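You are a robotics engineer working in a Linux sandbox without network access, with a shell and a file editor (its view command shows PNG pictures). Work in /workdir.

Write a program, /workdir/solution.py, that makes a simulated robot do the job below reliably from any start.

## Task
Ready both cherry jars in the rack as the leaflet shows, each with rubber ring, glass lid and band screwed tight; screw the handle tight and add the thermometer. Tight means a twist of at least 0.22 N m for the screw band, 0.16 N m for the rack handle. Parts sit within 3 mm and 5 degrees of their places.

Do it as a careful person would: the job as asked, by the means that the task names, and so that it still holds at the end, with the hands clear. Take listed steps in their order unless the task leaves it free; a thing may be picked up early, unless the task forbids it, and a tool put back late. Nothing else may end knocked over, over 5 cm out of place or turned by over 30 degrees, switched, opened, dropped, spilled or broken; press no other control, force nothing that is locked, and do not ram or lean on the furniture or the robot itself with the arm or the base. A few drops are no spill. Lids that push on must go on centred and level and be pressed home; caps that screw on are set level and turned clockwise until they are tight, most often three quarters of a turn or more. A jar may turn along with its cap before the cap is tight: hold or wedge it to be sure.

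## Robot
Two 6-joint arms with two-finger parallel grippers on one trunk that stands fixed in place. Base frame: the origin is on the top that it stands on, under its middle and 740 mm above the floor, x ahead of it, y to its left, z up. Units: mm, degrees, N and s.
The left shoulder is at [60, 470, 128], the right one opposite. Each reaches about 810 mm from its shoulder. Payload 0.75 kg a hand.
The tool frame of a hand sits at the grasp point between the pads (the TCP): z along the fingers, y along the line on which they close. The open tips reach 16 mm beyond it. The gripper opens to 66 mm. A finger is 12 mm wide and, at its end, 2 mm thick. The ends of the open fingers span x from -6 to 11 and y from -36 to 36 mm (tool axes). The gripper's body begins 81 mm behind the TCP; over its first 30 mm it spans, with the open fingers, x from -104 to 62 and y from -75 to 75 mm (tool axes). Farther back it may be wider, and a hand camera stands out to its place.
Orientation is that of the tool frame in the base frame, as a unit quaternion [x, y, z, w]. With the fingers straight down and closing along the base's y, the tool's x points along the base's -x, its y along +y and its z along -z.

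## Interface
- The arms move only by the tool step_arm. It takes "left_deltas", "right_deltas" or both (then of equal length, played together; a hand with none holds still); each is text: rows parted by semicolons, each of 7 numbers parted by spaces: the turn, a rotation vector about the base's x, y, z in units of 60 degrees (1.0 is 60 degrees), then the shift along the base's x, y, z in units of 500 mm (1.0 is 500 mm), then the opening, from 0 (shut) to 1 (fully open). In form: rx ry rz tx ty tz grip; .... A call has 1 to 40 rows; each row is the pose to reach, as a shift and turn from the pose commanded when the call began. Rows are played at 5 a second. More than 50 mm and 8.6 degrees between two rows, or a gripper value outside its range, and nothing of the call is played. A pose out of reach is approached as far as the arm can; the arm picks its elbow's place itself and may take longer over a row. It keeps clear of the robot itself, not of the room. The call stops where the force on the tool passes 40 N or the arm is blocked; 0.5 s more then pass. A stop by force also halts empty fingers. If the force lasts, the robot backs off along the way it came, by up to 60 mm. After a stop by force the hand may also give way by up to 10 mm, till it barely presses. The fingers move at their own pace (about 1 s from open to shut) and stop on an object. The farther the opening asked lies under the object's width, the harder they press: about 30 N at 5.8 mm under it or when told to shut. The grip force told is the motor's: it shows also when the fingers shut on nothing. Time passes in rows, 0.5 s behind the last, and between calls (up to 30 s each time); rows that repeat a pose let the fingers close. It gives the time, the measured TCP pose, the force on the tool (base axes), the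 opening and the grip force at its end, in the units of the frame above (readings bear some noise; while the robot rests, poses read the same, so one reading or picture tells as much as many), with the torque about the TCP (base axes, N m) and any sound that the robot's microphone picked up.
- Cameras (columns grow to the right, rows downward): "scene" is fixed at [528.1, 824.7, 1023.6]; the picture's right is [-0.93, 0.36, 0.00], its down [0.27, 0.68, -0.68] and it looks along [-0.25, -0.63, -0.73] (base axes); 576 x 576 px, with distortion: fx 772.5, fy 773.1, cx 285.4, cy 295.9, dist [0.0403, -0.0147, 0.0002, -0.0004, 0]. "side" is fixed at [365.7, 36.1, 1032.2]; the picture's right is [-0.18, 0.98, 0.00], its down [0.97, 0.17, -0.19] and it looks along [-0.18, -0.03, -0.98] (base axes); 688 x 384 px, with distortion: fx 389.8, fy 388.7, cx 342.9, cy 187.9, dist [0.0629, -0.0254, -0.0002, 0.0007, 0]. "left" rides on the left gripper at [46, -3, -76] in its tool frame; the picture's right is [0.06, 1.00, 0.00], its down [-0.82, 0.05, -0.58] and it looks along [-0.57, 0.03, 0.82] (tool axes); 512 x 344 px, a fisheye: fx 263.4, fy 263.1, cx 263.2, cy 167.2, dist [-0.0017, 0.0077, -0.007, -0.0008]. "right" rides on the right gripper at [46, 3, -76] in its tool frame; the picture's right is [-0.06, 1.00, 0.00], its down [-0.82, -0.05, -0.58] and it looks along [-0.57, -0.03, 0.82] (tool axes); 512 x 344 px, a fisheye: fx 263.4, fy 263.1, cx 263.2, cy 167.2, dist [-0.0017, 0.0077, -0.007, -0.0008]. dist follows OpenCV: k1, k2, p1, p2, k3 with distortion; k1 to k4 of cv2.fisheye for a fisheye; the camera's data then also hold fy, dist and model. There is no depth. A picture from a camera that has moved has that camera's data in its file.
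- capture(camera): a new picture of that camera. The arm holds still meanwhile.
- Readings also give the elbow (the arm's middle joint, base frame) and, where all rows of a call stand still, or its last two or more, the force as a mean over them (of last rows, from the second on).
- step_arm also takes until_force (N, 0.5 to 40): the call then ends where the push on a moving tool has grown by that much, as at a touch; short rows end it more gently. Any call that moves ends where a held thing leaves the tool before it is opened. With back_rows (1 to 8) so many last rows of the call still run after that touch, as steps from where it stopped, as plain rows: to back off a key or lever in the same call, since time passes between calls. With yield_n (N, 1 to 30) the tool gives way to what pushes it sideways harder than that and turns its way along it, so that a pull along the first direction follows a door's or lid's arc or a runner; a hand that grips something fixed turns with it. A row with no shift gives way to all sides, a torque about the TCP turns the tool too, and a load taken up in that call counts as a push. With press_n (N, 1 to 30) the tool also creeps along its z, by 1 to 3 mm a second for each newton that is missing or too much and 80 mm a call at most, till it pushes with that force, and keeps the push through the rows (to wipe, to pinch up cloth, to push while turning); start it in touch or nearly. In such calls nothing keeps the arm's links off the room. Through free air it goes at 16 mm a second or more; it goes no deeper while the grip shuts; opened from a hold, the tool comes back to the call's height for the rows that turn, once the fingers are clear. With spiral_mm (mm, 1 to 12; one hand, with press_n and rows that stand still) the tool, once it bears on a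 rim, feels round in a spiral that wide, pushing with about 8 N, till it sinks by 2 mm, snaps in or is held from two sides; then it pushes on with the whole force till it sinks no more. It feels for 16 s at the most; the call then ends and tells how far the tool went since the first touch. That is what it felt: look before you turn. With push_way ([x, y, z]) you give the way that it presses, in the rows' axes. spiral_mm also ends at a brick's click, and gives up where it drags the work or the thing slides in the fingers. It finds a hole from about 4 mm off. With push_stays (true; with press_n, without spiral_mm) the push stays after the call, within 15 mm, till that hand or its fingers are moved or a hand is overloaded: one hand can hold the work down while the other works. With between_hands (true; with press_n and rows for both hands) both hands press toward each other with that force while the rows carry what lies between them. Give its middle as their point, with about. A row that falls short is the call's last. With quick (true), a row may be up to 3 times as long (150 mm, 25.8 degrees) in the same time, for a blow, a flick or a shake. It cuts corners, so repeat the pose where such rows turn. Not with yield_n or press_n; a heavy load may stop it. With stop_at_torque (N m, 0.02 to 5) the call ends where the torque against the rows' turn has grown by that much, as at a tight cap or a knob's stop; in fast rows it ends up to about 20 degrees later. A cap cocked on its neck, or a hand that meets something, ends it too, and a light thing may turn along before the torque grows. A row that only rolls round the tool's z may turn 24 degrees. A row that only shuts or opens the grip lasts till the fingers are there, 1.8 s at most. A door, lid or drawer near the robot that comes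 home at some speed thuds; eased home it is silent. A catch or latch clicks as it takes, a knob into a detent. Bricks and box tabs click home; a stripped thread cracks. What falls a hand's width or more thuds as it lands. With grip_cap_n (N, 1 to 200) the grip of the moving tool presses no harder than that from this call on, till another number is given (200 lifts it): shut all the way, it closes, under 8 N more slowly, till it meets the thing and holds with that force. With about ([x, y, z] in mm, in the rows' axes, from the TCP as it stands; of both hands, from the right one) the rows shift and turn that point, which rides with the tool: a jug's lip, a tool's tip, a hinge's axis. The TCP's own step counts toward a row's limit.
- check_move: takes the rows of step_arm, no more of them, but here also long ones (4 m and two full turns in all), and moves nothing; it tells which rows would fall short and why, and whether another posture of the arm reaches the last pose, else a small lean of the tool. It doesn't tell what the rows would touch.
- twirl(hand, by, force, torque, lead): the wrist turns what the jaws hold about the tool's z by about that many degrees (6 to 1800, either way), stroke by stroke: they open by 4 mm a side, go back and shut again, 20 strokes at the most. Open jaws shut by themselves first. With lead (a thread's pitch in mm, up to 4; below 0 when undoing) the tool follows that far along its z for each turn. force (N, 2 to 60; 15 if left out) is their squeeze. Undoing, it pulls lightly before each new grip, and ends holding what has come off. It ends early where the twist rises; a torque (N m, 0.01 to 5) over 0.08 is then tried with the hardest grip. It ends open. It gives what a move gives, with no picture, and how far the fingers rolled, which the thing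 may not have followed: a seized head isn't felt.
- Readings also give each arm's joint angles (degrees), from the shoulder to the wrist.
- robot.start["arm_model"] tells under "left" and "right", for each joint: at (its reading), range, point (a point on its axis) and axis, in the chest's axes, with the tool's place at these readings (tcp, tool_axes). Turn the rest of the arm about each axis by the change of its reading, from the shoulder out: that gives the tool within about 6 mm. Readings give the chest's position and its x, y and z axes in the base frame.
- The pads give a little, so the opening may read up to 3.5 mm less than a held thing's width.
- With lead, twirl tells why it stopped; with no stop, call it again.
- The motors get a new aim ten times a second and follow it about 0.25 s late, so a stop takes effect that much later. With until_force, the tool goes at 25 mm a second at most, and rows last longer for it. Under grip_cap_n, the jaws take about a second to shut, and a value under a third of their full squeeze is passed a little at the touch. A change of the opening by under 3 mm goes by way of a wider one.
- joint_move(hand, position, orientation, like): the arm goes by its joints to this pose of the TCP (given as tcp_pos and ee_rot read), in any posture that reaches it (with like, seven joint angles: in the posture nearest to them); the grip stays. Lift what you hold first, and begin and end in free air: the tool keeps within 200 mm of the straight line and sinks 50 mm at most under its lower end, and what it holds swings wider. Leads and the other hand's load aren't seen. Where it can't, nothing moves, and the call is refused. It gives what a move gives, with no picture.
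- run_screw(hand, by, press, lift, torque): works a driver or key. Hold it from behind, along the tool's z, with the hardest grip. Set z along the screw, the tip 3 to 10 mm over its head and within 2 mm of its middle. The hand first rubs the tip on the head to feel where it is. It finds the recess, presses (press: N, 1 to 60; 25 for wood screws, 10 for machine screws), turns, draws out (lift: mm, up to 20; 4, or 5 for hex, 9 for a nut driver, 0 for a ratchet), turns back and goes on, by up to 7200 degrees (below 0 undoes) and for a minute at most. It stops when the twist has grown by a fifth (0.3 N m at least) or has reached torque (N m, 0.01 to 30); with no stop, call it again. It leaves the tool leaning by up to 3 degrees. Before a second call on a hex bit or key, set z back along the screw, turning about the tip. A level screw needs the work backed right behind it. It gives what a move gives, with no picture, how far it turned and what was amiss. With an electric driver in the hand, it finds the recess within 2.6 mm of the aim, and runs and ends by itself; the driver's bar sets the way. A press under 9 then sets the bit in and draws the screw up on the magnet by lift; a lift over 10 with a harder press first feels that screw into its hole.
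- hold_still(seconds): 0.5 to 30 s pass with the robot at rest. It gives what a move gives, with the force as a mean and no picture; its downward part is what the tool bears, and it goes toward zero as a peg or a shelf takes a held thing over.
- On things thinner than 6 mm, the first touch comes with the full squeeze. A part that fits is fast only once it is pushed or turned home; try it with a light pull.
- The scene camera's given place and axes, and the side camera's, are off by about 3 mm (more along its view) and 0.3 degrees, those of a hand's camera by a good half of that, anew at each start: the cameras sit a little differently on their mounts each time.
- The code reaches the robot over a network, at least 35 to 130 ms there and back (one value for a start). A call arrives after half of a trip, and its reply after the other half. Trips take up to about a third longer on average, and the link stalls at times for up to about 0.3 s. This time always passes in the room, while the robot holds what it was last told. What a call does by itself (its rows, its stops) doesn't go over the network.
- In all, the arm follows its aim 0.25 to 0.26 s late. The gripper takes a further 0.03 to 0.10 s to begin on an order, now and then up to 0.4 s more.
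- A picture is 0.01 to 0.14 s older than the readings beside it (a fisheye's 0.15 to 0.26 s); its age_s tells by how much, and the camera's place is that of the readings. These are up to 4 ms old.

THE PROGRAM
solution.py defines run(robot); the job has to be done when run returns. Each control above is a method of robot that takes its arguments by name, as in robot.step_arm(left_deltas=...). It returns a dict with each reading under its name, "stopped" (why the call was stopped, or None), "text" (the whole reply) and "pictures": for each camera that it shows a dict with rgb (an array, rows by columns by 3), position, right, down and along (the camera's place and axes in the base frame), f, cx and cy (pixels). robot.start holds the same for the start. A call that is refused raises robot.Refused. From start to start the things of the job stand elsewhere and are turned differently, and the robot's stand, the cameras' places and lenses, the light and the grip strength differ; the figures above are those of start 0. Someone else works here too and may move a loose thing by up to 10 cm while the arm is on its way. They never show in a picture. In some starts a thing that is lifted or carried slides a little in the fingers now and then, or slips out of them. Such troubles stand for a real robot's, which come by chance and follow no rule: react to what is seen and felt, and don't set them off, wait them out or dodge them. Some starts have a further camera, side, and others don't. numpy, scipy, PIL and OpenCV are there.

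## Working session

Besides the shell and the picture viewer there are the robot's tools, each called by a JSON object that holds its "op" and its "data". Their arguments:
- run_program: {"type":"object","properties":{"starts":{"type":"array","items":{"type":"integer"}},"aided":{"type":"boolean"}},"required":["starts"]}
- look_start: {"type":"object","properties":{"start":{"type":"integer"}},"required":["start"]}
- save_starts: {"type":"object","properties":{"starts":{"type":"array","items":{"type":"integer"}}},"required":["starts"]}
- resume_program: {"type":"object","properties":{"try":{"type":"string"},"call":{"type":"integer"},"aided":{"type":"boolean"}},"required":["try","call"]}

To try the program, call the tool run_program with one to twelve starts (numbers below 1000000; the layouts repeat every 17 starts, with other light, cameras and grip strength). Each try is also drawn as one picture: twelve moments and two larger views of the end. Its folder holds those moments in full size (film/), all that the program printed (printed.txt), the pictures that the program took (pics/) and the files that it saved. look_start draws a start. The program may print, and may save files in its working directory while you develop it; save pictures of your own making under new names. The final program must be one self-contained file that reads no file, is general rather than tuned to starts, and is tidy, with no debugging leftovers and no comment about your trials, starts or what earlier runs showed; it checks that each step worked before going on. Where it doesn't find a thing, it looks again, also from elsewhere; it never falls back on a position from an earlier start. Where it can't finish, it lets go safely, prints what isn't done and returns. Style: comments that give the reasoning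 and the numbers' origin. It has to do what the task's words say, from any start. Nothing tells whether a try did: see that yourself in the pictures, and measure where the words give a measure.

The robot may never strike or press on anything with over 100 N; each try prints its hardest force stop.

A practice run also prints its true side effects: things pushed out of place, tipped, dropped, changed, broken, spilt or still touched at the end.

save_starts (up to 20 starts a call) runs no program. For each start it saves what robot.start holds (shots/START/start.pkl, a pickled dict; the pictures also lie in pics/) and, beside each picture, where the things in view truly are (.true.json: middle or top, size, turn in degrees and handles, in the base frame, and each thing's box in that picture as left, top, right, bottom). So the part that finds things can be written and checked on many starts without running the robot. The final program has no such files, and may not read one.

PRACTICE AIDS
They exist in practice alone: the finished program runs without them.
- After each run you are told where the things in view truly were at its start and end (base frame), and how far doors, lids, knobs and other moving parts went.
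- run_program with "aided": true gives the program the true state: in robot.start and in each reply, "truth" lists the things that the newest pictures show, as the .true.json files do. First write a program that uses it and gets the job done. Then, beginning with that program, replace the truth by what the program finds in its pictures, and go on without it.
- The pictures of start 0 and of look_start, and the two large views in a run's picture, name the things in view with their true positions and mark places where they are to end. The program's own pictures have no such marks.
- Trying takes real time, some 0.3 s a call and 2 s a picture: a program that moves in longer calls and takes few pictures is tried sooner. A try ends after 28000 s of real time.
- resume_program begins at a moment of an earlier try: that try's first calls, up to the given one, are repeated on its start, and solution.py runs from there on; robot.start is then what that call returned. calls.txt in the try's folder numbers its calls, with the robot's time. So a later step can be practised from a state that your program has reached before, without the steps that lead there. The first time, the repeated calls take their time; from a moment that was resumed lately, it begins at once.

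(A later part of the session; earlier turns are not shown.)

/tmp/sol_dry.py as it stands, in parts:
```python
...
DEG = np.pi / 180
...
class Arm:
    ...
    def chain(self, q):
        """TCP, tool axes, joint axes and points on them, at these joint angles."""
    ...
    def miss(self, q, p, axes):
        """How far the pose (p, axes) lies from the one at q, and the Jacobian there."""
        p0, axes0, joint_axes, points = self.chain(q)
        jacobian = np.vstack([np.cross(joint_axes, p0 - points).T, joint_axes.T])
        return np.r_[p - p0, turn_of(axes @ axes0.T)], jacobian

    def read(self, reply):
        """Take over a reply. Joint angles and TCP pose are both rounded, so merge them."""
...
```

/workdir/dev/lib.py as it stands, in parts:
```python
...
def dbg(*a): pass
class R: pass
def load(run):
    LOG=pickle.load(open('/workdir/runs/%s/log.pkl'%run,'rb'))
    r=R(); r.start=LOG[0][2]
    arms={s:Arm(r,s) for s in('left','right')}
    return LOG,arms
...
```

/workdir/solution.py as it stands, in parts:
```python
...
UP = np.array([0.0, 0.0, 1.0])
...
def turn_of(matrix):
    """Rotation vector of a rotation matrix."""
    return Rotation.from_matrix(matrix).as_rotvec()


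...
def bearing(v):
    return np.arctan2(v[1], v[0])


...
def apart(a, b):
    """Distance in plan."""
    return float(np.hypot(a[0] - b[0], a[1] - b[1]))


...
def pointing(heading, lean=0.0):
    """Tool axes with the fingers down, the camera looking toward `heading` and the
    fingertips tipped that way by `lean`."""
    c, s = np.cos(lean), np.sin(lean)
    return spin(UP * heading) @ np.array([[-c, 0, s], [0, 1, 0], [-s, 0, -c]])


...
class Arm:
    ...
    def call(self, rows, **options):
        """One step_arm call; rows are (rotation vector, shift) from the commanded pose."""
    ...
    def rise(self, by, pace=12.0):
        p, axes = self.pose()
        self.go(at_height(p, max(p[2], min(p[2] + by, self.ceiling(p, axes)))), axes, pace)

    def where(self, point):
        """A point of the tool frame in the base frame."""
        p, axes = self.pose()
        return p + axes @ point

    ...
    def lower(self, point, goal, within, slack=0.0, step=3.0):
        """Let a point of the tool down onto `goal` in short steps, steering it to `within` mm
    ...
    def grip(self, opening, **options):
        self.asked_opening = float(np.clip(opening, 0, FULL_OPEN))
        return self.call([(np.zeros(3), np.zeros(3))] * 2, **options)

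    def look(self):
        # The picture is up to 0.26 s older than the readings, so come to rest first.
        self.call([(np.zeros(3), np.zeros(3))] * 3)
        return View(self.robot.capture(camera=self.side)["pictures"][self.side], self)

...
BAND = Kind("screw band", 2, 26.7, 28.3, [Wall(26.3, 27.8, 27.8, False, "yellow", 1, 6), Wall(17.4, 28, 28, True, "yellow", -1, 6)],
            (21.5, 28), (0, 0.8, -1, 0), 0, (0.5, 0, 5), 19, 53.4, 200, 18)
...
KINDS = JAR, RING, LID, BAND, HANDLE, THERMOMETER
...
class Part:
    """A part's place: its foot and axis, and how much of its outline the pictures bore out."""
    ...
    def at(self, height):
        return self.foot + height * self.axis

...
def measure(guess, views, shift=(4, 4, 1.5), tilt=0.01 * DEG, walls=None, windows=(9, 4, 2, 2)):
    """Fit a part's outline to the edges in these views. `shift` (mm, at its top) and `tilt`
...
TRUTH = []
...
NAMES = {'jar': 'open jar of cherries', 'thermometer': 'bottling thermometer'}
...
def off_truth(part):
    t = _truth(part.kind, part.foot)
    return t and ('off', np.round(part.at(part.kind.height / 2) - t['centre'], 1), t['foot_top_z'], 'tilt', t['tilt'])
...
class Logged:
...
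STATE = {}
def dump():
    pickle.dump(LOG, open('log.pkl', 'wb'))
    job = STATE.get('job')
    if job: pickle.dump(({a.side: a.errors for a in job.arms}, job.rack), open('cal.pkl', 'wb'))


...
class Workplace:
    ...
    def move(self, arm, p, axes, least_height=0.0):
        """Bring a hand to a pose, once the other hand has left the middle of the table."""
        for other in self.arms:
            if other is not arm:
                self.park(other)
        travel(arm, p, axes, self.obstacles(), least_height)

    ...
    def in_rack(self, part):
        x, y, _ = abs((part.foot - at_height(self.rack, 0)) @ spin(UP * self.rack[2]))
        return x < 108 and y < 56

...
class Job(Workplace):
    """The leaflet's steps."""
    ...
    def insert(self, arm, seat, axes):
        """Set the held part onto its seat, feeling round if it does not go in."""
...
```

View /workdir/v/a.png

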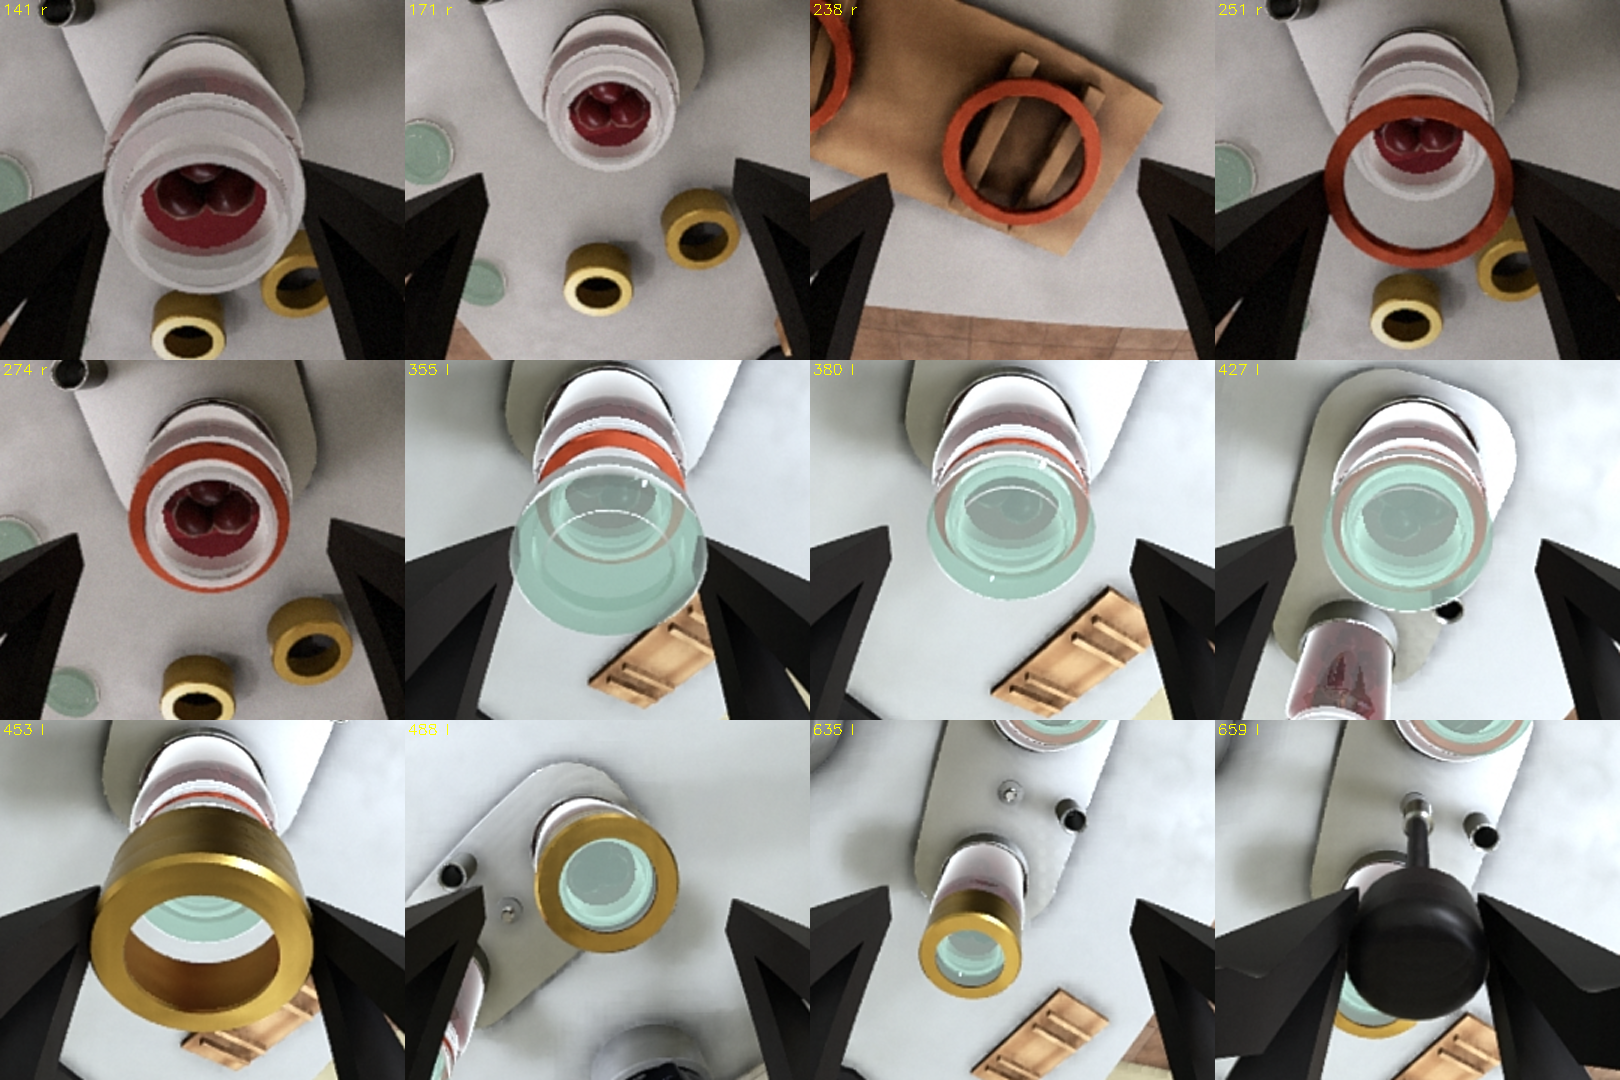

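```bash
cd /workdir && cat > dev/stiff.py <<'E'
from lib import *
import re
LOG,arms=load(sys.argv[1])
D={s:[] for s in arms}; prev={}
for i,(n,k,o) in enumerate(LOG):
    if 'left_tcp_pos' not in o: continue
    for s,a in arms.items():
        a.read(o); J=a.miss(a.q,*a.chain(a.q)[:2])[1]; Jm=J.copy(); Jm[:3]/=1000
        tau=Jm.T@np.r_[a.force,a.torque]
        if s in prev and n=='step_arm' and s+'_deltas' in k:
            rows=np.array([r.split() for r in k[s+'_deltas'].split(';')],float)
            if len(rows)==2 and abs(rows[:,:3]).max()==0 and abs(rows[0,3:6]).max()>0:
                q0,t0,J0=prev[s]; dc=np.linalg.solve(J0,np.r_[rows[0,3:6]*500,0,0,0])
                D[s].append((dc/DEG,(a.q-q0)/DEG,tau-t0,tau,i))
        prev[s]=(a.q.copy(),tau,J)
for s in D:
    dc,dq,dt,tau,idx=map(np.array,zip(*D[s])); e=dc-dq
    K=(e*dt).sum(0)/(e*e).sum(0); print(s,len(dc),'K Nm/deg',np.round(K,3),'res',(dt-K*e).std(0),'of',dt.std(0))
    for j in range(6):
        for sg in (1,-1):
            m=sg*dq[:,j]>0.12
            if m.sum()>3: print('  joint',j,sg,m.sum(),'tau pct',np.percentile(tau[m,j],[10,50,90]),'deg',np.median(tau[m,j])/K[j])
E
cd dev && python3 stiff.py 009_start2; python3 - <<'E'
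from lib import *
LOG,arms=load('009_start2')
for i in (481,482,483,678,679,680): print(i,LOG[i][0],LOG[i][2]['t'],LOG[i][2]['left_tcp_pos'],LOG[i][2]['left_wrist_torque'],LOG[i][2]['left_joint angles'])
print(LOG[679][2]['text']); print([t for t in LOG[679][2]['truth'] if 'handle' in t['name']])
E
ls /workdir/runs/009_start2; tail -3 /workdir/runs/009_start2/calls.txt | cut -c1-200; ls -la --time-style=full-iso /workdir/runs/009_start2/pics | awk '{print $7,$9}' | grep png | sed -n '1~8p'
```

```text
left 218 K Nm/deg [-1.5  -0.78 -3.49 -0.63  0.9  -0.04] res [0.34 1.14 1.04 0.14 0.72 0.03] of [0.35 1.14 1.4  0.14 0.75 0.03]
  joint 0 1 5 tau pct [-0.45 -0.24 -0.  ] deg 0.15871860546812866
  joint 1 1 43 tau pct [-1.54 -0.86 -0.14] deg 1.0980730340497697
  joint 1 -1 34 tau pct [-9.14 -6.74 -1.75] deg 8.595327766089326
  joint 2 1 141 tau pct [-7.23 -3.29 -1.16] deg 0.9424500229476307
  joint 2 -1 5 tau pct [2.39 2.61 2.67] deg -0.7467898638240285
  joint 4 -1 159 tau pct [-2.95 -1.15  0.04] deg -1.2719910515576383
  joint 5 1 8 tau pct [-0.03 -0.01  0.01] deg 0.1914020196247791
  joint 5 -1 4 tau pct [-0.04 -0.02  0.01] deg 0.33472495270767433
right 108 K Nm/deg [-0.75 -2.91 -2.43  0.55 -0.37 -0.04] res [0.31 1.25 1.24 0.15 0.67 0.03] of [0.32 1.31 1.34 0.15 0.68 0.03]
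  joint 0 1 5 tau pct [-0.13 -0.07  0.1 ] deg 0.08740392169791478
  joint 0 -1 5 tau pct [0.04 0.12 0.18] deg -0.16073036679584438
  joint 1 1 35 tau pct [-1.16 -0.77  0.39] deg 0.26569260131205197
  joint 1 -1 7 tau pct [-8.27 -2.18 -0.72] deg 0.7497830428538632
  joint 2 1 65 tau pct [-3.65 -1.09 -0.39] deg 0.44779859495110635
  joint 4 -1 77 tau pct [-2.27 -0.04  0.29] deg 0.11650813478534645
  joint 5 1 13 tau pct [-0.07 -0.02  0.02] deg 0.4262417906097295
481 step_arm 624.1 [190.6, -79.9, 123.7] [-0.21, -0.26, -0.01] [76.5, 38.2, 0.0, 53.0, 0.5, 79.3, -1.4]
482 twirl 679.8 [190.6, -78.8, 129.7] [-0.18, 0.0, 0.04] [76.5, 37.8, 0.0, 52.7, 0.2, 79.9, -152.0]
483 twirl 743.3 [196.9, -75.5, 138.9] [0.15, 0.01, -0.01] [76.4, 37.4, 0.0, 51.5, -1.5, 81.6, -146.7]
678 step_arm 1051.0 [189.2, -9.0, 169.2] [-0.19, -0.16, 0.01] [75.1, 28.8, 0.0, 59.9, -0.5, 91.5, -1.0]
679 twirl 1119.8 [189.3, -10.6, 169.8] [-0.21, -0.12, 0.01] [75.3, 29.2, 0.0, 59.2, -0.9, 91.8, -175.2]
680 twirl 1178.5 [189.2, -10.5, 189.7] [-0.17, -0.06, 0.01] [75.4, 30.7, 0.0, 52.8, -1.1, 97.8, -175.4]
t: 1119.8
left_tcp_pos: [189.3, -10.6, 169.8]
left_ee_rot: [0.817, -0.577, 0.004, -0.007]
left_contact_force: [-0.5, 1.6, -1.9]
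left_mean force: [0.63, -0.01, -0.39]
left_wrist_torque: [-0.21, -0.12, 0.01]
left_opening: 65.8
left_finger_force: 0.0
left_joint angles: [75.3, 29.2, 0.0, 59.2, -0.9, 91.8, -175.2]
left_elbow: [109.9, 278.1, 361.0]
right_tcp_pos: [259.2, -455.9, 269.1]
right_ee_rot: [0.02, 1.0, -0.019, 0.002]
right_contact_force: [-0.8, 0.2, 0.8]
right_mean force: [0.0, -0.06, 0.12]
right_wrist_torque: [0.02, -0.02, -0.01]
right_opening: 65.8
right_finger_force: 0.1
right_joint angles: [6.2, -29.5, 0.0, 109.9, -2.2, 99.7, 8.1]
right_elbow: [-36.0, -479.8, 418.2]
chest position: [-0.1, -0.0, 128.0]
chest axes: [[1.0, 0.0, 0.0], [0.0, 1.0, 0.0], [0.0, 0.0, 1.0]]
fingers rolled: 158.0
strokes: 5
[{'name': 'rack handle', 'centre': [186.0, -10.0, 99.0], 'size': [32.0, 32.0, 163.0], 'yaw': -62.0, 'tilt': 0, 'foot_top_z': [17.0, 180.0]}, {'name': 'handle holder', 'centre': [49.0, 272.0, 20.0], 'size': [140.0, 60.0, 40.0], 'yaw': 72.0, 'tilt': 0, 'foot_top_z': [0.0, 40.0]}]
cal.pkl
calls.txt
dev.txt
film
film.png
log.pkl
pics
printed.txt
solution.py
683 1184.7 s step_arm
684 1185.9 s step_arm
685 1186.0 s capture
00:00:00.000000000 000_left.png
00:00:00.000000000 022_left.png
00:00:00.000000000 054_right.png
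00:00:00.000000000 083_right.png
00:00:00.000000000 117_left.png
00:00:00.000000000 149_right.png
00:00:00.000000000 265_right.png
00:00:00.000000000 340_right.png
00:00:00.000000000 432_left.png
00:00:00.000000000 538_left.png
00:00:00.000000000 687_left.png
```

```bash
cd /workdir && cat > src/x4.py <<'E'

STIFF = np.array([0.75, 4.6, 4.0, 0.17, 0.65, 0.18]) / DEG
def resumed(robot, run):
    old = pickle.load(open('/workdir/runs/%s/log.pkl' % run, 'rb'))[0][2]
    now = robot.start; robot.start = old
    job = STATE['job'] = Job(robot)
    E, job.rack = pickle.load(open('/workdir/runs/%s/cal.pkl' % run, 'rb'))
    for a in job.arms: a.errors = E[a.side]; a.read(now)
    for t in TRUTH:
        for k in KINDS:
            if t['name'] == NAMES.get(k.name, k.name):
                part = Part(k, [t['centre'][0] + 4, t['centre'][1] + 0.7, t['foot_top_z'][0]], support=2.0)
                (job.fitted if job.in_rack(part) else job.loose).append(part)
    return job
def cmd(arm, qs, **o):
    p0, a0 = arm.chain(qs[0])[:2]
    return arm.call([(turn_of(a @ a0.T), p - p0) for p, a in (arm.chain(q)[:2] for q in qs[1:])], **o)
def yaws(c):
    return ' '.join('%s z%d y%d t%d xy%d,%d' % (t['name'][-4:], t['centre'][2], t['yaw'], t['tilt'], *t['centre'][:2]) for t in TRUTH if apart(t['centre'], c) < 80 and t['name'][-4:] in ('ries', 'band', 'rack'))
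def run(robot):
    robot = Logged(robot)
    try:
        job = resumed(robot, '009_start2'); L, R = job.arms
        band = [p for p in job.fitted if p.kind is BAND][0]
        L.asked_opening = 66; L.grip(66); L.rise(40, 6)
        def grab(roll):
            axes = pointing(bearing(band.foot - R.shoulder) + roll)
            job.move(R, band.top + 28 * UP, axes)
            b = measure(band, [R.look()], shift=(4, 4, 3)); dbg('band', b.foot, b.support, off_truth(b))
            R.lower(np.array(BAND.pinch), b.at(17), 0.8)
            R.grip(0, grip_cap_n=200); dbg('grip', R.opening, R.where(BAND.pinch) - b.at(17), yaws(b.foot))
            return b
        for roll, presses in ((100, [0, 0, 0, 10, 10]), (100, [20, 20, 30, 30, 30])):
            b = grab(roll * DEG)
            q0 = R.q + R.lead; q = q0.copy(); J = R.miss(R.q, *R.chain(R.q)[:2])[1]
            for F in presses:
                off = J[:3].T @ (-F * UP) / 1000 / STIFF
                q1 = np.r_[(q0 + off)[:5], q[5]]
                cmd(R, np.linspace(q, q1, 5)); q = q1
                dbg('press', F, R.where(BAND.pinch) - b.at(17), R.force, R.torque, yaws(b.foot))
                for k in range(4):
                    q1 = q + np.r_[0, 0, 0, 0, 0, -10 * DEG]
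                    cmd(R, list(np.linspace(q, q1, 4)) + [q1]); q = q1
                    dbg('  roll %.1f lag %.2f' % (R.q[5] / DEG, (R.q[5] - q[5]) / DEG), R.where(BAND.pinch) - b.at(17), R.force, R.torque, R.opening, yaws(b.foot))
            q1 = np.r_[q0[:5], R.q[5]]; cmd(R, np.linspace(q, q1, 5))
            R.grip(66); R.rise(35, 6); dbg('off', yaws(b.foot))
    except Exception:
        traceback.print_exc()
    finally:
        dump()
E
cat src/{a_head,b_arm,c_view,d_calib,e_parts,f_plan,dev_log,g_job,x4}.py > solution.py; python3 - <<'E'
import sys; sys.path.insert(0,'/workdir/dev')
from lib import *
LOG,arms=load('009_start2'); a=arms['right']; print(a.axes0, a.tool0)
E
```

```text
[[ 0.    0.    1.  ]
 [-0.79  0.62  0.  ]
 [-0.79  0.62  0.  ]
 [ 0.61  0.77  0.18]
 [-0.79  0.62  0.  ]
 [-0.01 -0.01 -1.  ]] [[-1.    0.   -0.01]
 [ 0.    1.   -0.01]
 [ 0.01 -0.01 -1.  ]]
```

{"op": "resume_program", "data": {"try": "009_start2", "call": 481, "aided": true}}

```text
start 2: the program ran to its end; ended at 685 s after 47 calls; force stops 0; side effects: bottling band2 is still touched; picture: runs/010_start2/film.png
truly, at the start (base frame, mm): boiler rack middle [186.0, -18.0, 22.0], turned 91.0 degrees; open jar of cherries middle [92.0, -213.0, 53.0], turned 92.0 degrees; rubber ring middle [280.0, -291.0, 18.0], turned 71.0 degrees; glass lid middle [324.0, 61.0, 6.0], turned 115.0 degrees; open jar of cherries middle [181.0, -301.0, 53.0], turned 117.0 degrees; rubber ring middle [306.0, -215.0, 18.0], turned 71.0 degrees; glass lid middle [343.0, 183.0, 6.0], turned 65.0 degrees; bottling thermometer middle [61.0, 310.0, 82.0], turned 72.0 degrees; screw band middle [158.0, 179.0, 14.0], turned 86.0 degrees; screw band middle [242.0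, 204.0, 14.0], turned 119.0 degrees; rack handle middle [37.0, 234.0, 88.0], turned 72.0 degrees; ring board middle [293.0, -253.0, 8.0], turned 71.0 degrees; handle holder middle [49.0, 272.0, 20.0], turned 72.0 degrees
truly, at the end (base frame, mm): boiler rack middle [186.0, -18.0, 22.0], turned 91.0 degrees; open jar of cherries middle [185.0, -84.0, 61.0], turned 150.0 degrees; rubber ring middle [185.0, -84.0, 106.0], turned -149.0 degrees; glass lid middle [185.0, -84.0, 115.0], turned 172.0 degrees; open jar of cherries middle [184.0, 48.0, 61.0], turned 141.0 degrees; rubber ring middle [184.0, 48.0, 106.0], turned 139.0 degrees; glass lid middle [183.0, 48.0, 114.0], turned 35.0 degrees; bottling thermometer middle [61.0, 310.0, 82.0], turned 72.0 degrees; screw band middle [158.0, 179.0, 14.0], turned 86.0 degrees; screw band middle [184.0, -84.0, 115.0], turned -172.0 degrees; rack handle middle [37.0, 234.0, 88.0], turned 72.0 degrees; ring board middle [292.0, -254.0, 8.0], turned 71.0 degrees; leaflet middle [-174.0, -33.0, 133.0], turned 88.0 degrees; handle holder middle [49.0, 272.0, 20.0], turned 72.0 degrees
Traceback (most recent call last):
  File "solution.py", line 1302, in run
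    q1 = np.r_[q0[:5], R.q[5]]; cmd(R, np.linspace(q, q1, 5))
                                ~~~^^^^^^^^^^^^^^^^^^^^^^^^^^
  File "solution.py", line 1274, in cmd
    return arm.call([(turn_of(a @ a0.T), p - p0) for p, a in (arm.chain(q)[:2] for q in qs[1:])], **o)
           ~~~~~~~~^^^^^^^^^^^^^^^^^^^^^^^^^^^^^^^^^^^^^^^^^^^^^^^^^^^^^^^^^^^^^^^^^^^^^^^^^^^^^^^^^^^
  File "solution.py", line 245, in call
    reply = self.robot.step_arm(**{self.side + "_deltas": text}, **options)
  File "solution.py", line 876, in f
    o = getattr(s.r, n)(**k); LOG.append((n, k, o))
Refused: row 1 steps farther than a row can; nothing moved
```

```bash
cd /workdir; grep -v "   lower" runs/010_start2/dev.txt | cut -c1-250
```

```text
9 band [192.7  -83.13 100.9 ] 0.9 ('off', array([4.7, 0.9, 1. ]), [100.0, 128.0], 'tilt', 0)
21 grip 53.1 [ 0.13  0.41 -0.92] rack z22 y91 t0 xy186,-17 ries z61 y72 t0 xy188,-83 band z114 y108 t0 xy188,-83
22 press 0 [ 0.13  0.4  -1.01] [-0.1 -1.4  4.8] [ 0.11 -0.01  0.  ] rack z22 y91 t0 xy186,-17 ries z61 y72 t0 xy188,-83 band z114 y108 t0 xy188,-83
23   roll -106.6 lag 0.63 [ 0.17  0.41 -1.  ] [0.  1.2 7.6] [-0.13  0.06 -0.13] 53.1 rack z22 y91 t0 xy186,-17 ries z61 y79 t0 xy188,-83 band z114 y117 t0 xy188,-83
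24   roll -116.8 lag 0.44 [-0.27  0.53 -1.08] [-0.1  2.   7.9] [-0.13  0.02 -0.16] 53.1 rack z22 y91 t0 xy186,-17 ries z61 y89 t0 xy187,-84 band z114 y127 t0 xy187,-84
25   roll -126.9 lag 0.30 [-0.42  0.59 -1.13] [0.1 0.7 7.3] [-0.05  0.   -0.1 ] 53.1 rack z22 y91 t0 xy186,-17 ries z61 y99 t0 xy187,-84 band z114 y137 t0 xy187,-84
26   roll -137.2 lag 0.03 [-0.55 -0.21 -1.1 ] [-0.8 -3.5  4.5] [ 0.02 -0.1  -0.09] 53.1 rack z22 y91 t0 xy186,-17 ries z61 y109 t0 xy187,-85 band z114 y147 t0 xy187,-85
27 press 0 [-0.55 -0.2  -1.11] [-2.7 -3.   3.8] [ 0.   -0.1  -0.08] rack z22 y91 t0 xy186,-17 ries z61 y109 t0 xy187,-85 band z114 y147 t0 xy187,-85
28   roll -147.2 lag 0.00 [-0.53 -0.12 -1.04] [-0.3 -3.1  3.4] [ 0.06 -0.05 -0.11] 53.1 rack z22 y91 t0 xy186,-17 ries z61 y119 t0 xy187,-85 band z114 y157 t0 xy187,-85
29   roll -157.3 lag -0.08 [-0.81 -0.1  -0.97] [-1.  -2.5  3.9] [-0.03 -0.02 -0.04] 53.1 rack z22 y91 t0 xy186,-17 ries z61 y129 t1 xy186,-85 band z114 y167 t1 xy187,-85
30   roll -167.6 lag -0.37 [-0.13 -0.27 -1.07] [-0.6 -3.1  3.5] [-0.01 -0.06 -0.05] 53.1 rack z22 y91 t0 xy186,-17 ries z61 y139 t1 xy187,-85 band z115 y177 t1 xy188,-86
31   roll -175.1 lag 2.10 [-0.57  0.02 -0.99] [-0.3 -2.6  2.8] [ 0.07 -0.13 -0.1 ] 53.1 rack z22 y91 t0 xy186,-17 ries z61 y147 t1 xy187,-85 band z115 y-175 t1 xy187,-85
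32 press 0 [-0.64  0.08 -1.  ] [-1.  -2.4  3.6] [ 0.05 -0.16 -0.05] rack z22 y91 t0 xy186,-17 ries z61 y147 t1 xy187,-85 band z115 y-175 t1 xy187,-85
33 TEXT None ['right hand out of reach, approached as far as the arm can: row 1 (row 1: joint 6 at its end (1 is at the shoulder); short by 1.0 mm and 3.0 degrees)']
33   roll -175.2 lag 12.02 [-0.96  0.17 -1.01] [ 0.5 -4.   2.3] [ 0.08 -0.17 -0.05] 53.1 rack z22 y91 t0 xy186,-17 ries z61 y147 t1 xy187,-85 band z115 y-175 t1 xy187,-85
34 TEXT None ['right hand out of reach, approached as far as the arm can: row 1 (row 1: joint 6 at its end (1 is at the shoulder); short by 1.0 mm and 3.0 degrees)']
34   roll -175.2 lag 22.02 [-1.67  0.36 -0.95] [ 0.2 -3.5  0.8] [ 0.18 -0.1  -0.03] 53.1 rack z22 y91 t0 xy186,-17 ries z61 y148 t0 xy186,-85 band z114 y-174 t0 xy186,-85
35 TEXT None ['right hand out of reach, approached as far as the arm can: row 1 (row 1: joint 6 at its end (1 is at the shoulder); short by 1.0 mm and 3.0 degrees)']
35   roll -175.2 lag 32.03 [-1.84  0.58 -0.98] [-0.3 -4.7  2.2] [ 0.17 -0.09 -0.03] 53.1 rack z22 y91 t0 xy186,-18 ries z61 y148 t0 xy186,-84 band z114 y-174 t0 xy186,-85
36 TEXT None ['right hand out of reach, approached as far as the arm can: row 1 (row 1: joint 6 at its end (1 is at the shoulder); short by 1.0 mm and 3.0 degrees)']
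36   roll -175.2 lag 42.01 [-2.01  0.6  -0.98] [ 0.7 -1.   3.4] [ 0.08 -0.03  0.  ] 53.1 rack z22 y91 t0 xy186,-18 ries z61 y148 t0 xy186,-84 band z114 y-174 t0 xy186,-85
37 press 10 [-2.11  0.88 -1.1 ] [ 4.6  5.1 14.7] [-0.15  0.01 -0.08] rack z22 y91 t0 xy186,-18 ries z61 y148 t0 xy186,-84 band z114 y-174 t0 xy186,-84
38 TEXT None ['right hand out of reach, approached as far as the arm can: row 1 (row 1: joint 6 at its end (1 is at the shoulder); short by 1.0 mm and 3.0 degrees)']
38   roll -175.2 lag 52.05 [-2.44  1.19 -1.64] [ 4.9  5.  14.8] [-0.1   0.06 -0.04] 53.1 rack z22 y91 t0 xy186,-18 ries z61 y148 t0 xy186,-84 band z114 y-174 t0 xy186,-84
39 TEXT None ['right hand out of reach, approached as far as the arm can: row 1 (row 1: joint 6 at its end (1 is at the shoulder); short by 1.0 mm and 3.0 degrees)']
39   roll -175.1 lag 62.11 [-2.85  1.17 -1.82] [ 4.5  3.5 13.1] [ 0.04  0.05 -0.11] 52.8 rack z22 y91 t0 xy186,-18 ries z61 y149 t0 xy185,-84 band z114 y-173 t0 xy185,-84
40 TEXT None ['right hand out of reach, approached as far as the arm can: row 1 (row 1: joint 6 at its end (1 is at the shoulder); short by 1.0 mm and 3.0 degrees)']
40   roll -175.1 lag 72.10 [-2.92  1.18 -1.91] [ 5.1  2.9 14.2] [ 0.05  0.07 -0.1 ] 52.8 rack z22 y91 t0 xy186,-18 ries z61 y149 t0 xy185,-84 band z114 y-173 t0 xy185,-84
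41 TEXT None ['right hand out of reach, approached as far as the arm can: row 1 (row 1: joint 6 at its end (1 is at the shoulder); short by 1.0 mm and 3.0 degrees)']
41   roll -175.0 lag 82.24 [-2.95  1.16 -2.01] [ 5.   1.8 13.5] [ 0.08  0.02 -0.08] 52.8 rack z22 y91 t0 xy186,-18 ries z61 y149 t0 xy185,-84 band z114 y-173 t0 xy185,-84
42 press 10 [-3.03  0.92 -2.01] [ 5.5  2.5 13.8] [ 0.06  0.06 -0.13] rack z22 y91 t0 xy186,-18 ries z61 y149 t0 xy185,-84 band z114 y-173 t0 xy185,-84
43 TEXT None ['right hand out of reach, approached as far as the arm can: row 1 (row 1: joint 6 at its end (1 is at the shoulder); short by 1.0 mm and 3.0 degrees)']
43   roll -174.9 lag 92.30 [-3.16  0.97 -2.06] [ 5.8  3.1 14.8] [-0.05  0.06 -0.15] 52.8 rack z22 y91 t0 xy186,-18 ries z61 y149 t0 xy185,-84 band z114 y-173 t0 xy185,-84
44 TEXT None ['right hand out of reach, approached as far as the arm can: row 1 (row 1: joint 6 at its end (1 is at the shoulder); short by 1.0 mm and 3.0 degrees)']
44   roll -174.9 lag 102.31 [-3.26  0.99 -2.14] [ 6.4  5.6 16.5] [-0.07  0.11 -0.2 ] 52.8 rack z22 y91 t0 xy186,-18 ries z61 y149 t1 xy185,-84 band z114 y-173 t1 xy185,-84
45 TEXT None ['right hand out of reach, approached as far as the arm can: row 1 (row 1: joint 6 at its end (1 is at the shoulder); short by 1.0 mm and 3.0 degrees)']
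45   roll -174.9 lag 112.30 [-3.51  0.91 -2.29] [ 8.1  5.1 15.7] [-0.06  0.07 -0.16] 52.8 rack z22 y91 t0 xy186,-18 ries z61 y150 t1 xy185,-84 band z114 y-172 t1 xy185,-84
46 TEXT None ['right hand out of reach, approached as far as the arm can: row 1 (row 1: joint 6 at its end (1 is at the shoulder); short by 1.0 mm and 3.0 degrees)']
46   roll -174.9 lag 122.30 [-3.76  1.03 -2.42] [ 8.1  3.9 15.9] [-0.05  0.06 -0.16] 52.8 rack z22 y91 t0 xy186,-18 ries z61 y150 t1 xy185,-84 band z115 y-172 t1 xy184,-84
```

```bash
cd /workdir && sed -i 's/0, 0, 0, 0, 0, -10 \* DEG/0, 0, 0, 0, 0, 10 * DEG/; s/(100, \[0, 0, 0, 10, 10\]), (100, \[20, 20, 30, 30, 30\])/(100, [0, 0, 10, 10, 20]), (100, [20, 20, 30, 30, 30])/' src/x4.py && cat src/{a_head,b_arm,c_view,d_calib,e_parts,f_plan,dev_log,g_job,x4}.py > solution.py
```

```text
(no output)
```

{"op": "resume_program", "data": {"try": "009_start2", "call": 481, "aided": true}}

```text
start 2: the program ran to its end; ended at 761 s after 94 calls; force stops 0; side effects: none; picture: runs/011_start2/film.png
truly, at the start (base frame, mm): boiler rack middle [186.0, -18.0, 22.0], turned 91.0 degrees; open jar of cherries middle [92.0, -213.0, 53.0], turned 92.0 degrees; rubber ring middle [280.0, -291.0, 18.0], turned 71.0 degrees; glass lid middle [324.0, 61.0, 6.0], turned 115.0 degrees; open jar of cherries middle [181.0, -301.0, 53.0], turned 117.0 degrees; rubber ring middle [306.0, -215.0, 18.0], turned 71.0 degrees; glass lid middle [343.0, 183.0, 6.0], turned 65.0 degrees; bottling thermometer middle [61.0, 310.0, 82.0], turned 72.0 degrees; screw band middle [158.0, 179.0, 14.0], turned 86.0 degrees; screw band middle [242.0, 204.0, 14.0], turned 119.0 degrees; rack handle middle [37.0, 234.0, 88.0], turned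 72.0 degrees; ring board middle [293.0, -253.0, 8.0], turned 71.0 degrees; handle holder middle [49.0, 272.0, 20.0], turned 72.0 degrees
truly, at the end (base frame, mm): boiler rack middle [186.0, -31.0, 22.0], turned 87.0 degrees; open jar of cherries middle [183.0, -98.0, 61.0], turned -33.0 degrees; rubber ring middle [182.0, -98.0, 106.0], turned 27.0 degrees; glass lid middle [182.0, -98.0, 114.0], turned -13.0 degrees; open jar of cherries middle [189.0, 36.0, 61.0], turned 137.0 degrees; rubber ring middle [189.0, 35.0, 106.0], turned 136.0 degrees; glass lid middle [188.0, 35.0, 114.0], turned 33.0 degrees; bottling thermometer middle [61.0, 310.0, 82.0], turned 72.0 degrees; screw band middle [158.0, 179.0, 14.0], turned 86.0 degrees; screw band middle [183.0, -98.0, 111.0], turned 74.0 degrees; rack handle middle [37.0, 234.0, 88.0], turned 72.0 degrees; ring board middle [292.0, -254.0, 8.0], turned 71.0 degrees; leaflet middle [-174.0, -33.0, 133.0], turned 88.0 degrees; handle holder middle [49.0, 272.0, 20.0], turned 72.0 degrees
```

```bash
cd /workdir; grep -v "   lower" runs/011_start2/dev.txt | cut -c1-250
```

```text
9 band [192.72 -83.11 100.84] 0.9 ('off', array([4.7, 0.9, 1. ]), [100.0, 128.0], 'tilt', 0)
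21 grip 53.1 [ 0.42 -0.15 -0.93] rack z22 y91 t0 xy186,-17 ries z61 y72 t0 xy188,-84 band z114 y107 t0 xy188,-84
22 press 0 [ 0.41 -0.19 -0.96] [-0.5 -0.4  5. ] [ 0.13 -0.04 -0.02] rack z22 y91 t0 xy186,-17 ries z61 y72 t0 xy188,-84 band z114 y107 t0 xy188,-84
23   roll -87.7 lag -0.58 [ 0.39 -0.25 -1.04] [0.7 0.9 7.5] [-0.05  0.09  0.01] 53.1 rack z22 y91 t0 xy186,-17 ries z61 y72 t0 xy188,-84 band z114 y98 t0 xy188,-84
24   roll -77.4 lag -0.28 [ 0.29 -0.31 -1.2 ] [0.2 1.7 8.7] [-0.13  0.17  0.03] 53.1 rack z22 y91 t0 xy186,-17 ries z61 y72 t0 xy188,-84 band z114 y88 t0 xy188,-84
25   roll -67.1 lag 0.03 [ 0.2  -0.39 -1.18] [1.5 2.7 9.9] [-0.19  0.1   0.04] 53.1 rack z22 y91 t0 xy186,-17 ries z61 y72 t0 xy188,-84 band z114 y78 t0 xy188,-84
26   roll -56.8 lag 0.33 [ 0.08 -0.56 -1.21] [ 0.8 -1.   6. ] [0.06 0.11 0.05] 53.1 rack z22 y91 t0 xy186,-17 ries z61 y71 t0 xy188,-84 band z114 y68 t0 xy188,-84
27 press 0 [ 0.07 -0.56 -1.21] [-0.3 -0.6  5.7] [0.06 0.07 0.06] rack z22 y91 t0 xy186,-17 ries z61 y71 t0 xy188,-84 band z114 y68 t0 xy188,-84
28   roll -46.9 lag 0.20 [-0.14 -1.07 -1.3 ] [ 0.3 -2.9  1.8] [ 0.18 -0.06  0.  ] 53.1 rack z22 y91 t0 xy186,-17 ries z61 y70 t0 xy188,-84 band z114 y58 t0 xy188,-84
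29   roll -36.7 lag 0.37 [-0.46 -2.02 -1.45] [ 0.5 -3.5  2.9] [0.15 0.07 0.05] 52.8 rack z22 y91 t0 xy186,-17 ries z61 y68 t0 xy188,-85 band z114 y48 t0 xy188,-85
30   roll -26.6 lag 0.52 [-1.64 -2.51 -1.49] [-2.1 -5.3  1.7] [ 0.2  -0.08  0.07] 52.8 rack z22 y91 t0 xy186,-17 ries z61 y68 t0 xy187,-85 band z114 y39 t0 xy187,-85
31   roll -16.6 lag 0.53 [-2.08 -2.76 -1.55] [-2.3 -5.4  1. ] [0.23 0.19 0.02] 52.8 rack z22 y91 t0 xy186,-17 ries z61 y68 t0 xy187,-85 band z114 y29 t1 xy187,-86
32 press 10 [-1.45 -2.48 -2.35] [ 1.1  1.3 14.4] [-0.15  0.07 -0.01] rack z22 y91 t0 xy186,-17 ries z61 y68 t0 xy187,-85 band z113 y29 t0 xy187,-85
33   roll -6.6 lag 0.48 [-1.98 -2.83 -3.82] [ 1.5  0.1 12. ] [0.01 0.01 0.07] 52.8 rack z22 y91 t0 xy186,-17 ries z61 y68 t0 xy187,-85 band z113 y21 t0 xy187,-85
34   roll 3.6 lag 0.71 [-2.34 -2.72 -4.04] [ 0.4 -1.6  9.4] [0.24 0.03 0.08] 52.8 rack z22 y91 t0 xy186,-18 ries z61 y68 t0 xy187,-85 band z113 y11 t0 xy187,-85
35   roll 13.4 lag 0.49 [-2.65 -2.66 -4.17] [-0.6 -1.5 10.3] [0.23 0.09 0.08] 52.8 rack z22 y91 t0 xy186,-18 ries z61 y68 t0 xy187,-85 band z113 y1 t0 xy187,-85
36   roll 23.2 lag 0.28 [-3.03 -2.37 -4.35] [-0.1 -1.5  9.7] [0.25 0.1  0.11] 52.8 rack z22 y91 t0 xy186,-18 ries z61 y68 t0 xy187,-85 band z113 y-9 t0 xy187,-85
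37 press 10 [-2.92 -2.39 -4.43] [ 0.2 -2.2 10.9] [0.27 0.04 0.07] rack z22 y91 t0 xy186,-18 ries z61 y68 t0 xy187,-85 band z113 y-9 t0 xy187,-85
38   roll 33.2 lag 0.31 [-3.25 -2.12 -4.61] [ 0.  -2.1 10.5] [0.38 0.12 0.03] 52.8 rack z22 y91 t0 xy186,-18 ries z61 y68 t0 xy187,-85 band z113 y-19 t0 xy187,-85
39   roll 42.9 lag 0.02 [-3.36 -1.87 -4.69] [-0.5 -2.3  9.6] [0.33 0.15 0.07] 52.8 rack z22 y91 t0 xy186,-18 ries z61 y68 t0 xy187,-85 band z113 y-28 t0 xy187,-85
40   roll 53.1 lag 0.21 [-3.74 -1.75 -5.01] [1.4 2.2 8.4] [0.29 0.03 0.08] 52.8 rack z22 y91 t0 xy186,-18 ries z61 y68 t0 xy187,-85 band z113 y-39 t0 xy187,-85
41   roll 62.9 lag -0.02 [-3.79 -1.36 -5.18] [0.2 2.8 8.7] [0.28 0.08 0.07] 52.8 rack z22 y91 t0 xy186,-18 ries z61 y68 t0 xy187,-85 band z113 y-48 t0 xy187,-85
42 press 20 [-3.75 -1.19 -5.55] [ 1.6  5.4 18.3] [0.07 0.1  0.05] rack z22 y91 t0 xy186,-18 ries z61 y68 t0 xy187,-85 band z112 y-49 t0 xy187,-85
43   roll 72.9 lag 0.01 [-4.59 -1.16 -8.6 ] [ 2.2  6.8 14.9] [0.25 0.05 0.05] 52.8 rack z22 y91 t0 xy186,-18 ries z61 y68 t0 xy187,-85 band z112 y-57 t0 xy187,-85
44   roll 82.9 lag 0.01 [ -4.82  -0.92 -10.35] [ 3.   7.5 12.6] [ 0.4  -0.05  0.09] 52.8 rack z22 y91 t0 xy186,-18 ries z61 y67 t0 xy187,-86 band z112 y-66 t0 xy186,-86
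45   roll 92.7 lag -0.19 [ -4.8   -0.83 -10.68] [ 1.9  4.7 12.2] [ 0.45 -0.08  0.07] 52.8 rack z22 y91 t0 xy186,-18 ries z61 y67 t0 xy187,-86 band z112 y-76 t0 xy186,-86
46   roll 102.3 lag -0.58 [ -4.79  -0.85 -11.12] [ 2.   6.8 12. ] [ 0.29 -0.08  0.06] 52.8 rack z22 y91 t0 xy186,-19 ries z61 y67 t0 xy186,-86 band z112 y-86 t0 xy186,-87
49 off rack z22 y91 t0 xy186,-20 ries z61 y67 t0 xy185,-86 band z112 y-86 t0 xy185,-86
55 band [190.39 -84.72  99.07] 0.91 ('off', array([5.4, 1.3, 1.2]), [98.0, 126.0], 'tilt', 0)
66 grip 52.5 [ 0.09 -0.   -1.36] rack z22 y91 t0 xy186,-20 ries z61 y67 t0 xy185,-86 band z112 y-86 t0 xy185,-86
67 press 20 [-0.22 -0.6  -4.24] [ 3.6  6.8 20.1] [-0.03 -0.03  0.04] rack z22 y91 t0 xy186,-20 ries z61 y67 t0 xy185,-86 band z112 y-87 t0 xy185,-86
68   roll -87.0 lag -0.42 [-0.13 -1.23 -5.13] [ 4.6  7.1 18.5] [ 0.05 -0.07  0.01] 52.5 rack z22 y91 t0 xy186,-20 ries z61 y66 t0 xy185,-86 band z112 y-97 t0 xy185,-87
69   roll -76.8 lag -0.23 [-0.09 -1.93 -5.47] [ 4.2  6.3 18.9] [ 0.15 -0.05  0.04] 52.5 rack z22 y91 t0 xy186,-20 ries z61 y65 t0 xy185,-87 band z112 y-107 t0 xy185,-87
70   roll -66.7 lag -0.09 [-0.22 -2.22 -5.79] [ 4.6  4.5 19. ] [ 0.14 -0.1   0.03] 52.5 rack z22 y91 t0 xy186,-20 ries z61 y65 t0 xy185,-87 band z112 y-117 t0 xy185,-87
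71   roll -56.5 lag 0.09 [-0.38 -2.41 -6.04] [ 3.8  3.6 16.6] [ 0.19 -0.15  0.07] 52.5 rack z22 y91 t0 xy186,-20 ries z61 y65 t0 xy185,-87 band z112 y-127 t0 xy185,-87
72 press 20 [-0.36 -2.41 -6.04] [ 3.7  4.  16.1] [ 0.23 -0.11  0.06] rack z22 y91 t0 xy186,-20 ries z61 y65 t0 xy185,-87 band z112 y-127 t0 xy185,-87
73   roll -46.1 lag 0.47 [-0.53 -2.66 -6.25] [ 5.9  7.5 18.3] [ 0.03 -0.06  0.01] 52.5 rack z22 y91 t0 xy186,-20 ries z61 y64 t0 xy185,-87 band z112 y-137 t0 xy185,-87
74   roll -35.8 lag 0.80 [-0.93 -2.72 -6.6 ] [ 2.8  0.5 15.2] [ 0.32 -0.09  0.03] 52.5 rack z22 y91 t0 xy186,-20 ries z61 y64 t0 xy185,-87 band z112 y-147 t0 xy185,-88
75   roll -26.1 lag 0.49 [-1.23 -2.87 -6.81] [ 3.8  2.3 15.8] [ 0.32 -0.22  0.04] 52.5 rack z22 y91 t0 xy186,-20 ries z61 y64 t0 xy185,-87 band z111 y-157 t1 xy185,-88
76   roll -16.1 lag 0.49 [-1.6  -3.09 -6.98] [ 3.   1.2 14.8] [ 0.24 -0.15  0.06] 52.5 rack z22 y90 t0 xy186,-20 ries z61 y64 t1 xy185,-87 band z111 y-167 t1 xy185,-88
77 press 30 [ -1.93  -6.32 -16.47] [ 7.1  6.9 16.2] [ 0.01 -0.09 -0.01] rack z22 y90 t0 xy186,-20 ries z61 y64 t1 xy185,-87 band z112 y-169 t1 xy184,-88
78   roll -6.3 lag 0.30 [ -2.62  -6.85 -18.02] [ 2.9  2.  13.7] [ 0.32 -0.25  0.16] 51.9 rack z22 y90 t0 xy186,-20 ries z61 y63 t1 xy185,-88 band z112 y-178 t1 xy185,-89
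79   roll 3.4 lag -0.02 [ -3.23  -7.11 -17.66] [ 2.7  0.6 13.9] [ 0.34 -0.15  0.21] 51.3 rack z22 y90 t0 xy186,-20 ries z62 y54 t2 xy185,-88 band z112 y172 t2 xy184,-89
80   roll 13.4 lag -0.03 [ -4.84  -6.57 -17.66] [ 3.1  0.6 13.5] [0.48 0.   0.22] 51.3 rack z22 y90 t0 xy186,-20 ries z62 y44 t2 xy185,-88 band z112 y162 t2 xy183,-89
81   roll 23.1 lag -0.32 [ -6.51  -5.52 -17.23] [ 1.2  0.6 14.1] [0.45 0.14 0.22] 51.3 rack z22 y90 t0 xy186,-20 ries z62 y35 t3 xy184,-88 band z112 y152 t3 xy182,-88
82 press 30 [ -6.55  -5.46 -17.33] [ 1.7  0.5 14. ] [0.45 0.12 0.14] rack z22 y90 t0 xy186,-20 ries z62 y34 t3 xy184,-88 band z112 y152 t3 xy182,-88
83   roll 33.2 lag -0.22 [ -7.79  -4.78 -17.06] [ 1.9  2.8 15.5] [0.47 0.2  0.23] 51.3 rack z22 y90 t0 xy186,-20 ries z62 y25 t3 xy184,-88 band z112 y142 t3 xy181,-88
84   roll 42.6 lag -0.81 [-10.17  -4.04 -16.85] [ 0.8  3.  15.1] [0.67 0.25 0.35] 51.3 rack z22 y90 t0 xy186,-20 ries z63 y16 t4 xy182,-87 band z113 y132 t4 xy179,-87
85   roll 52.8 lag -0.62 [-11.35  -3.01 -16.9 ] [ 0.3  5.4 14. ] [0.84 0.33 0.3 ] 51.3 rack z22 y90 t0 xy186,-21 ries z63 y7 t5 xy182,-88 band z113 y122 t5 xy178,-87
86   roll 62.2 lag -1.22 [-11.54  -2.11 -16.96] [-1.4  4.6 12. ] [1.03 0.21 0.34] 51.3 rack z22 y89 t0 xy187,-23 ries z63 y-2 t4 xy182,-88 band z113 y112 t5 xy179,-86
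87 press 30 [-11.55  -2.1  -16.97] [-0.6  5.5 13.1] [1.07 0.23 0.28] rack z22 y89 t0 xy187,-23 ries z63 y-2 t4 xy182,-88 band z113 y111 t4 xy179,-86
88   roll 72.1 lag -1.32 [-11.53  -1.33 -17.13] [ 0.5  8.7 15. ] [0.97 0.18 0.28] 51.3 rack z22 y88 t0 xy187,-24 ries z63 y-11 t4 xy182,-89 band z113 y101 t4 xy180,-86
89   roll 82.1 lag -1.35 [-10.6   -1.1  -17.01] [ 0.8  8.1 14.5] [1.05 0.02 0.21] 51.3 rack z22 y88 t0 xy187,-26 ries z63 y-21 t4 xy182,-90 band z113 y90 t4 xy181,-87
90   roll 91.9 lag -1.52 [ -9.2   -1.26 -17.35] [ 2.9  8.8 15.1] [ 1.02 -0.16  0.34] 51.6 rack z22 y87 t0 xy187,-27 ries z63 y-30 t4 xy183,-91 band z112 y79 t4 xy183,-88
91   roll 101.8 lag -1.63 [ -7.62  -1.54 -17.35] [ 3.3  9.8 15.7] [ 1.04 -0.35  0.2 ] 51.6 rack z22 y87 t0 xy187,-29 ries z62 y-40 t4 xy184,-93 band z112 y67 t4 xy185,-90
94 off rack z22 y87 t0 xy186,-31 ries z61 y-33 t0 xy183,-98 band z111 y74 t0 xy183,-98
```

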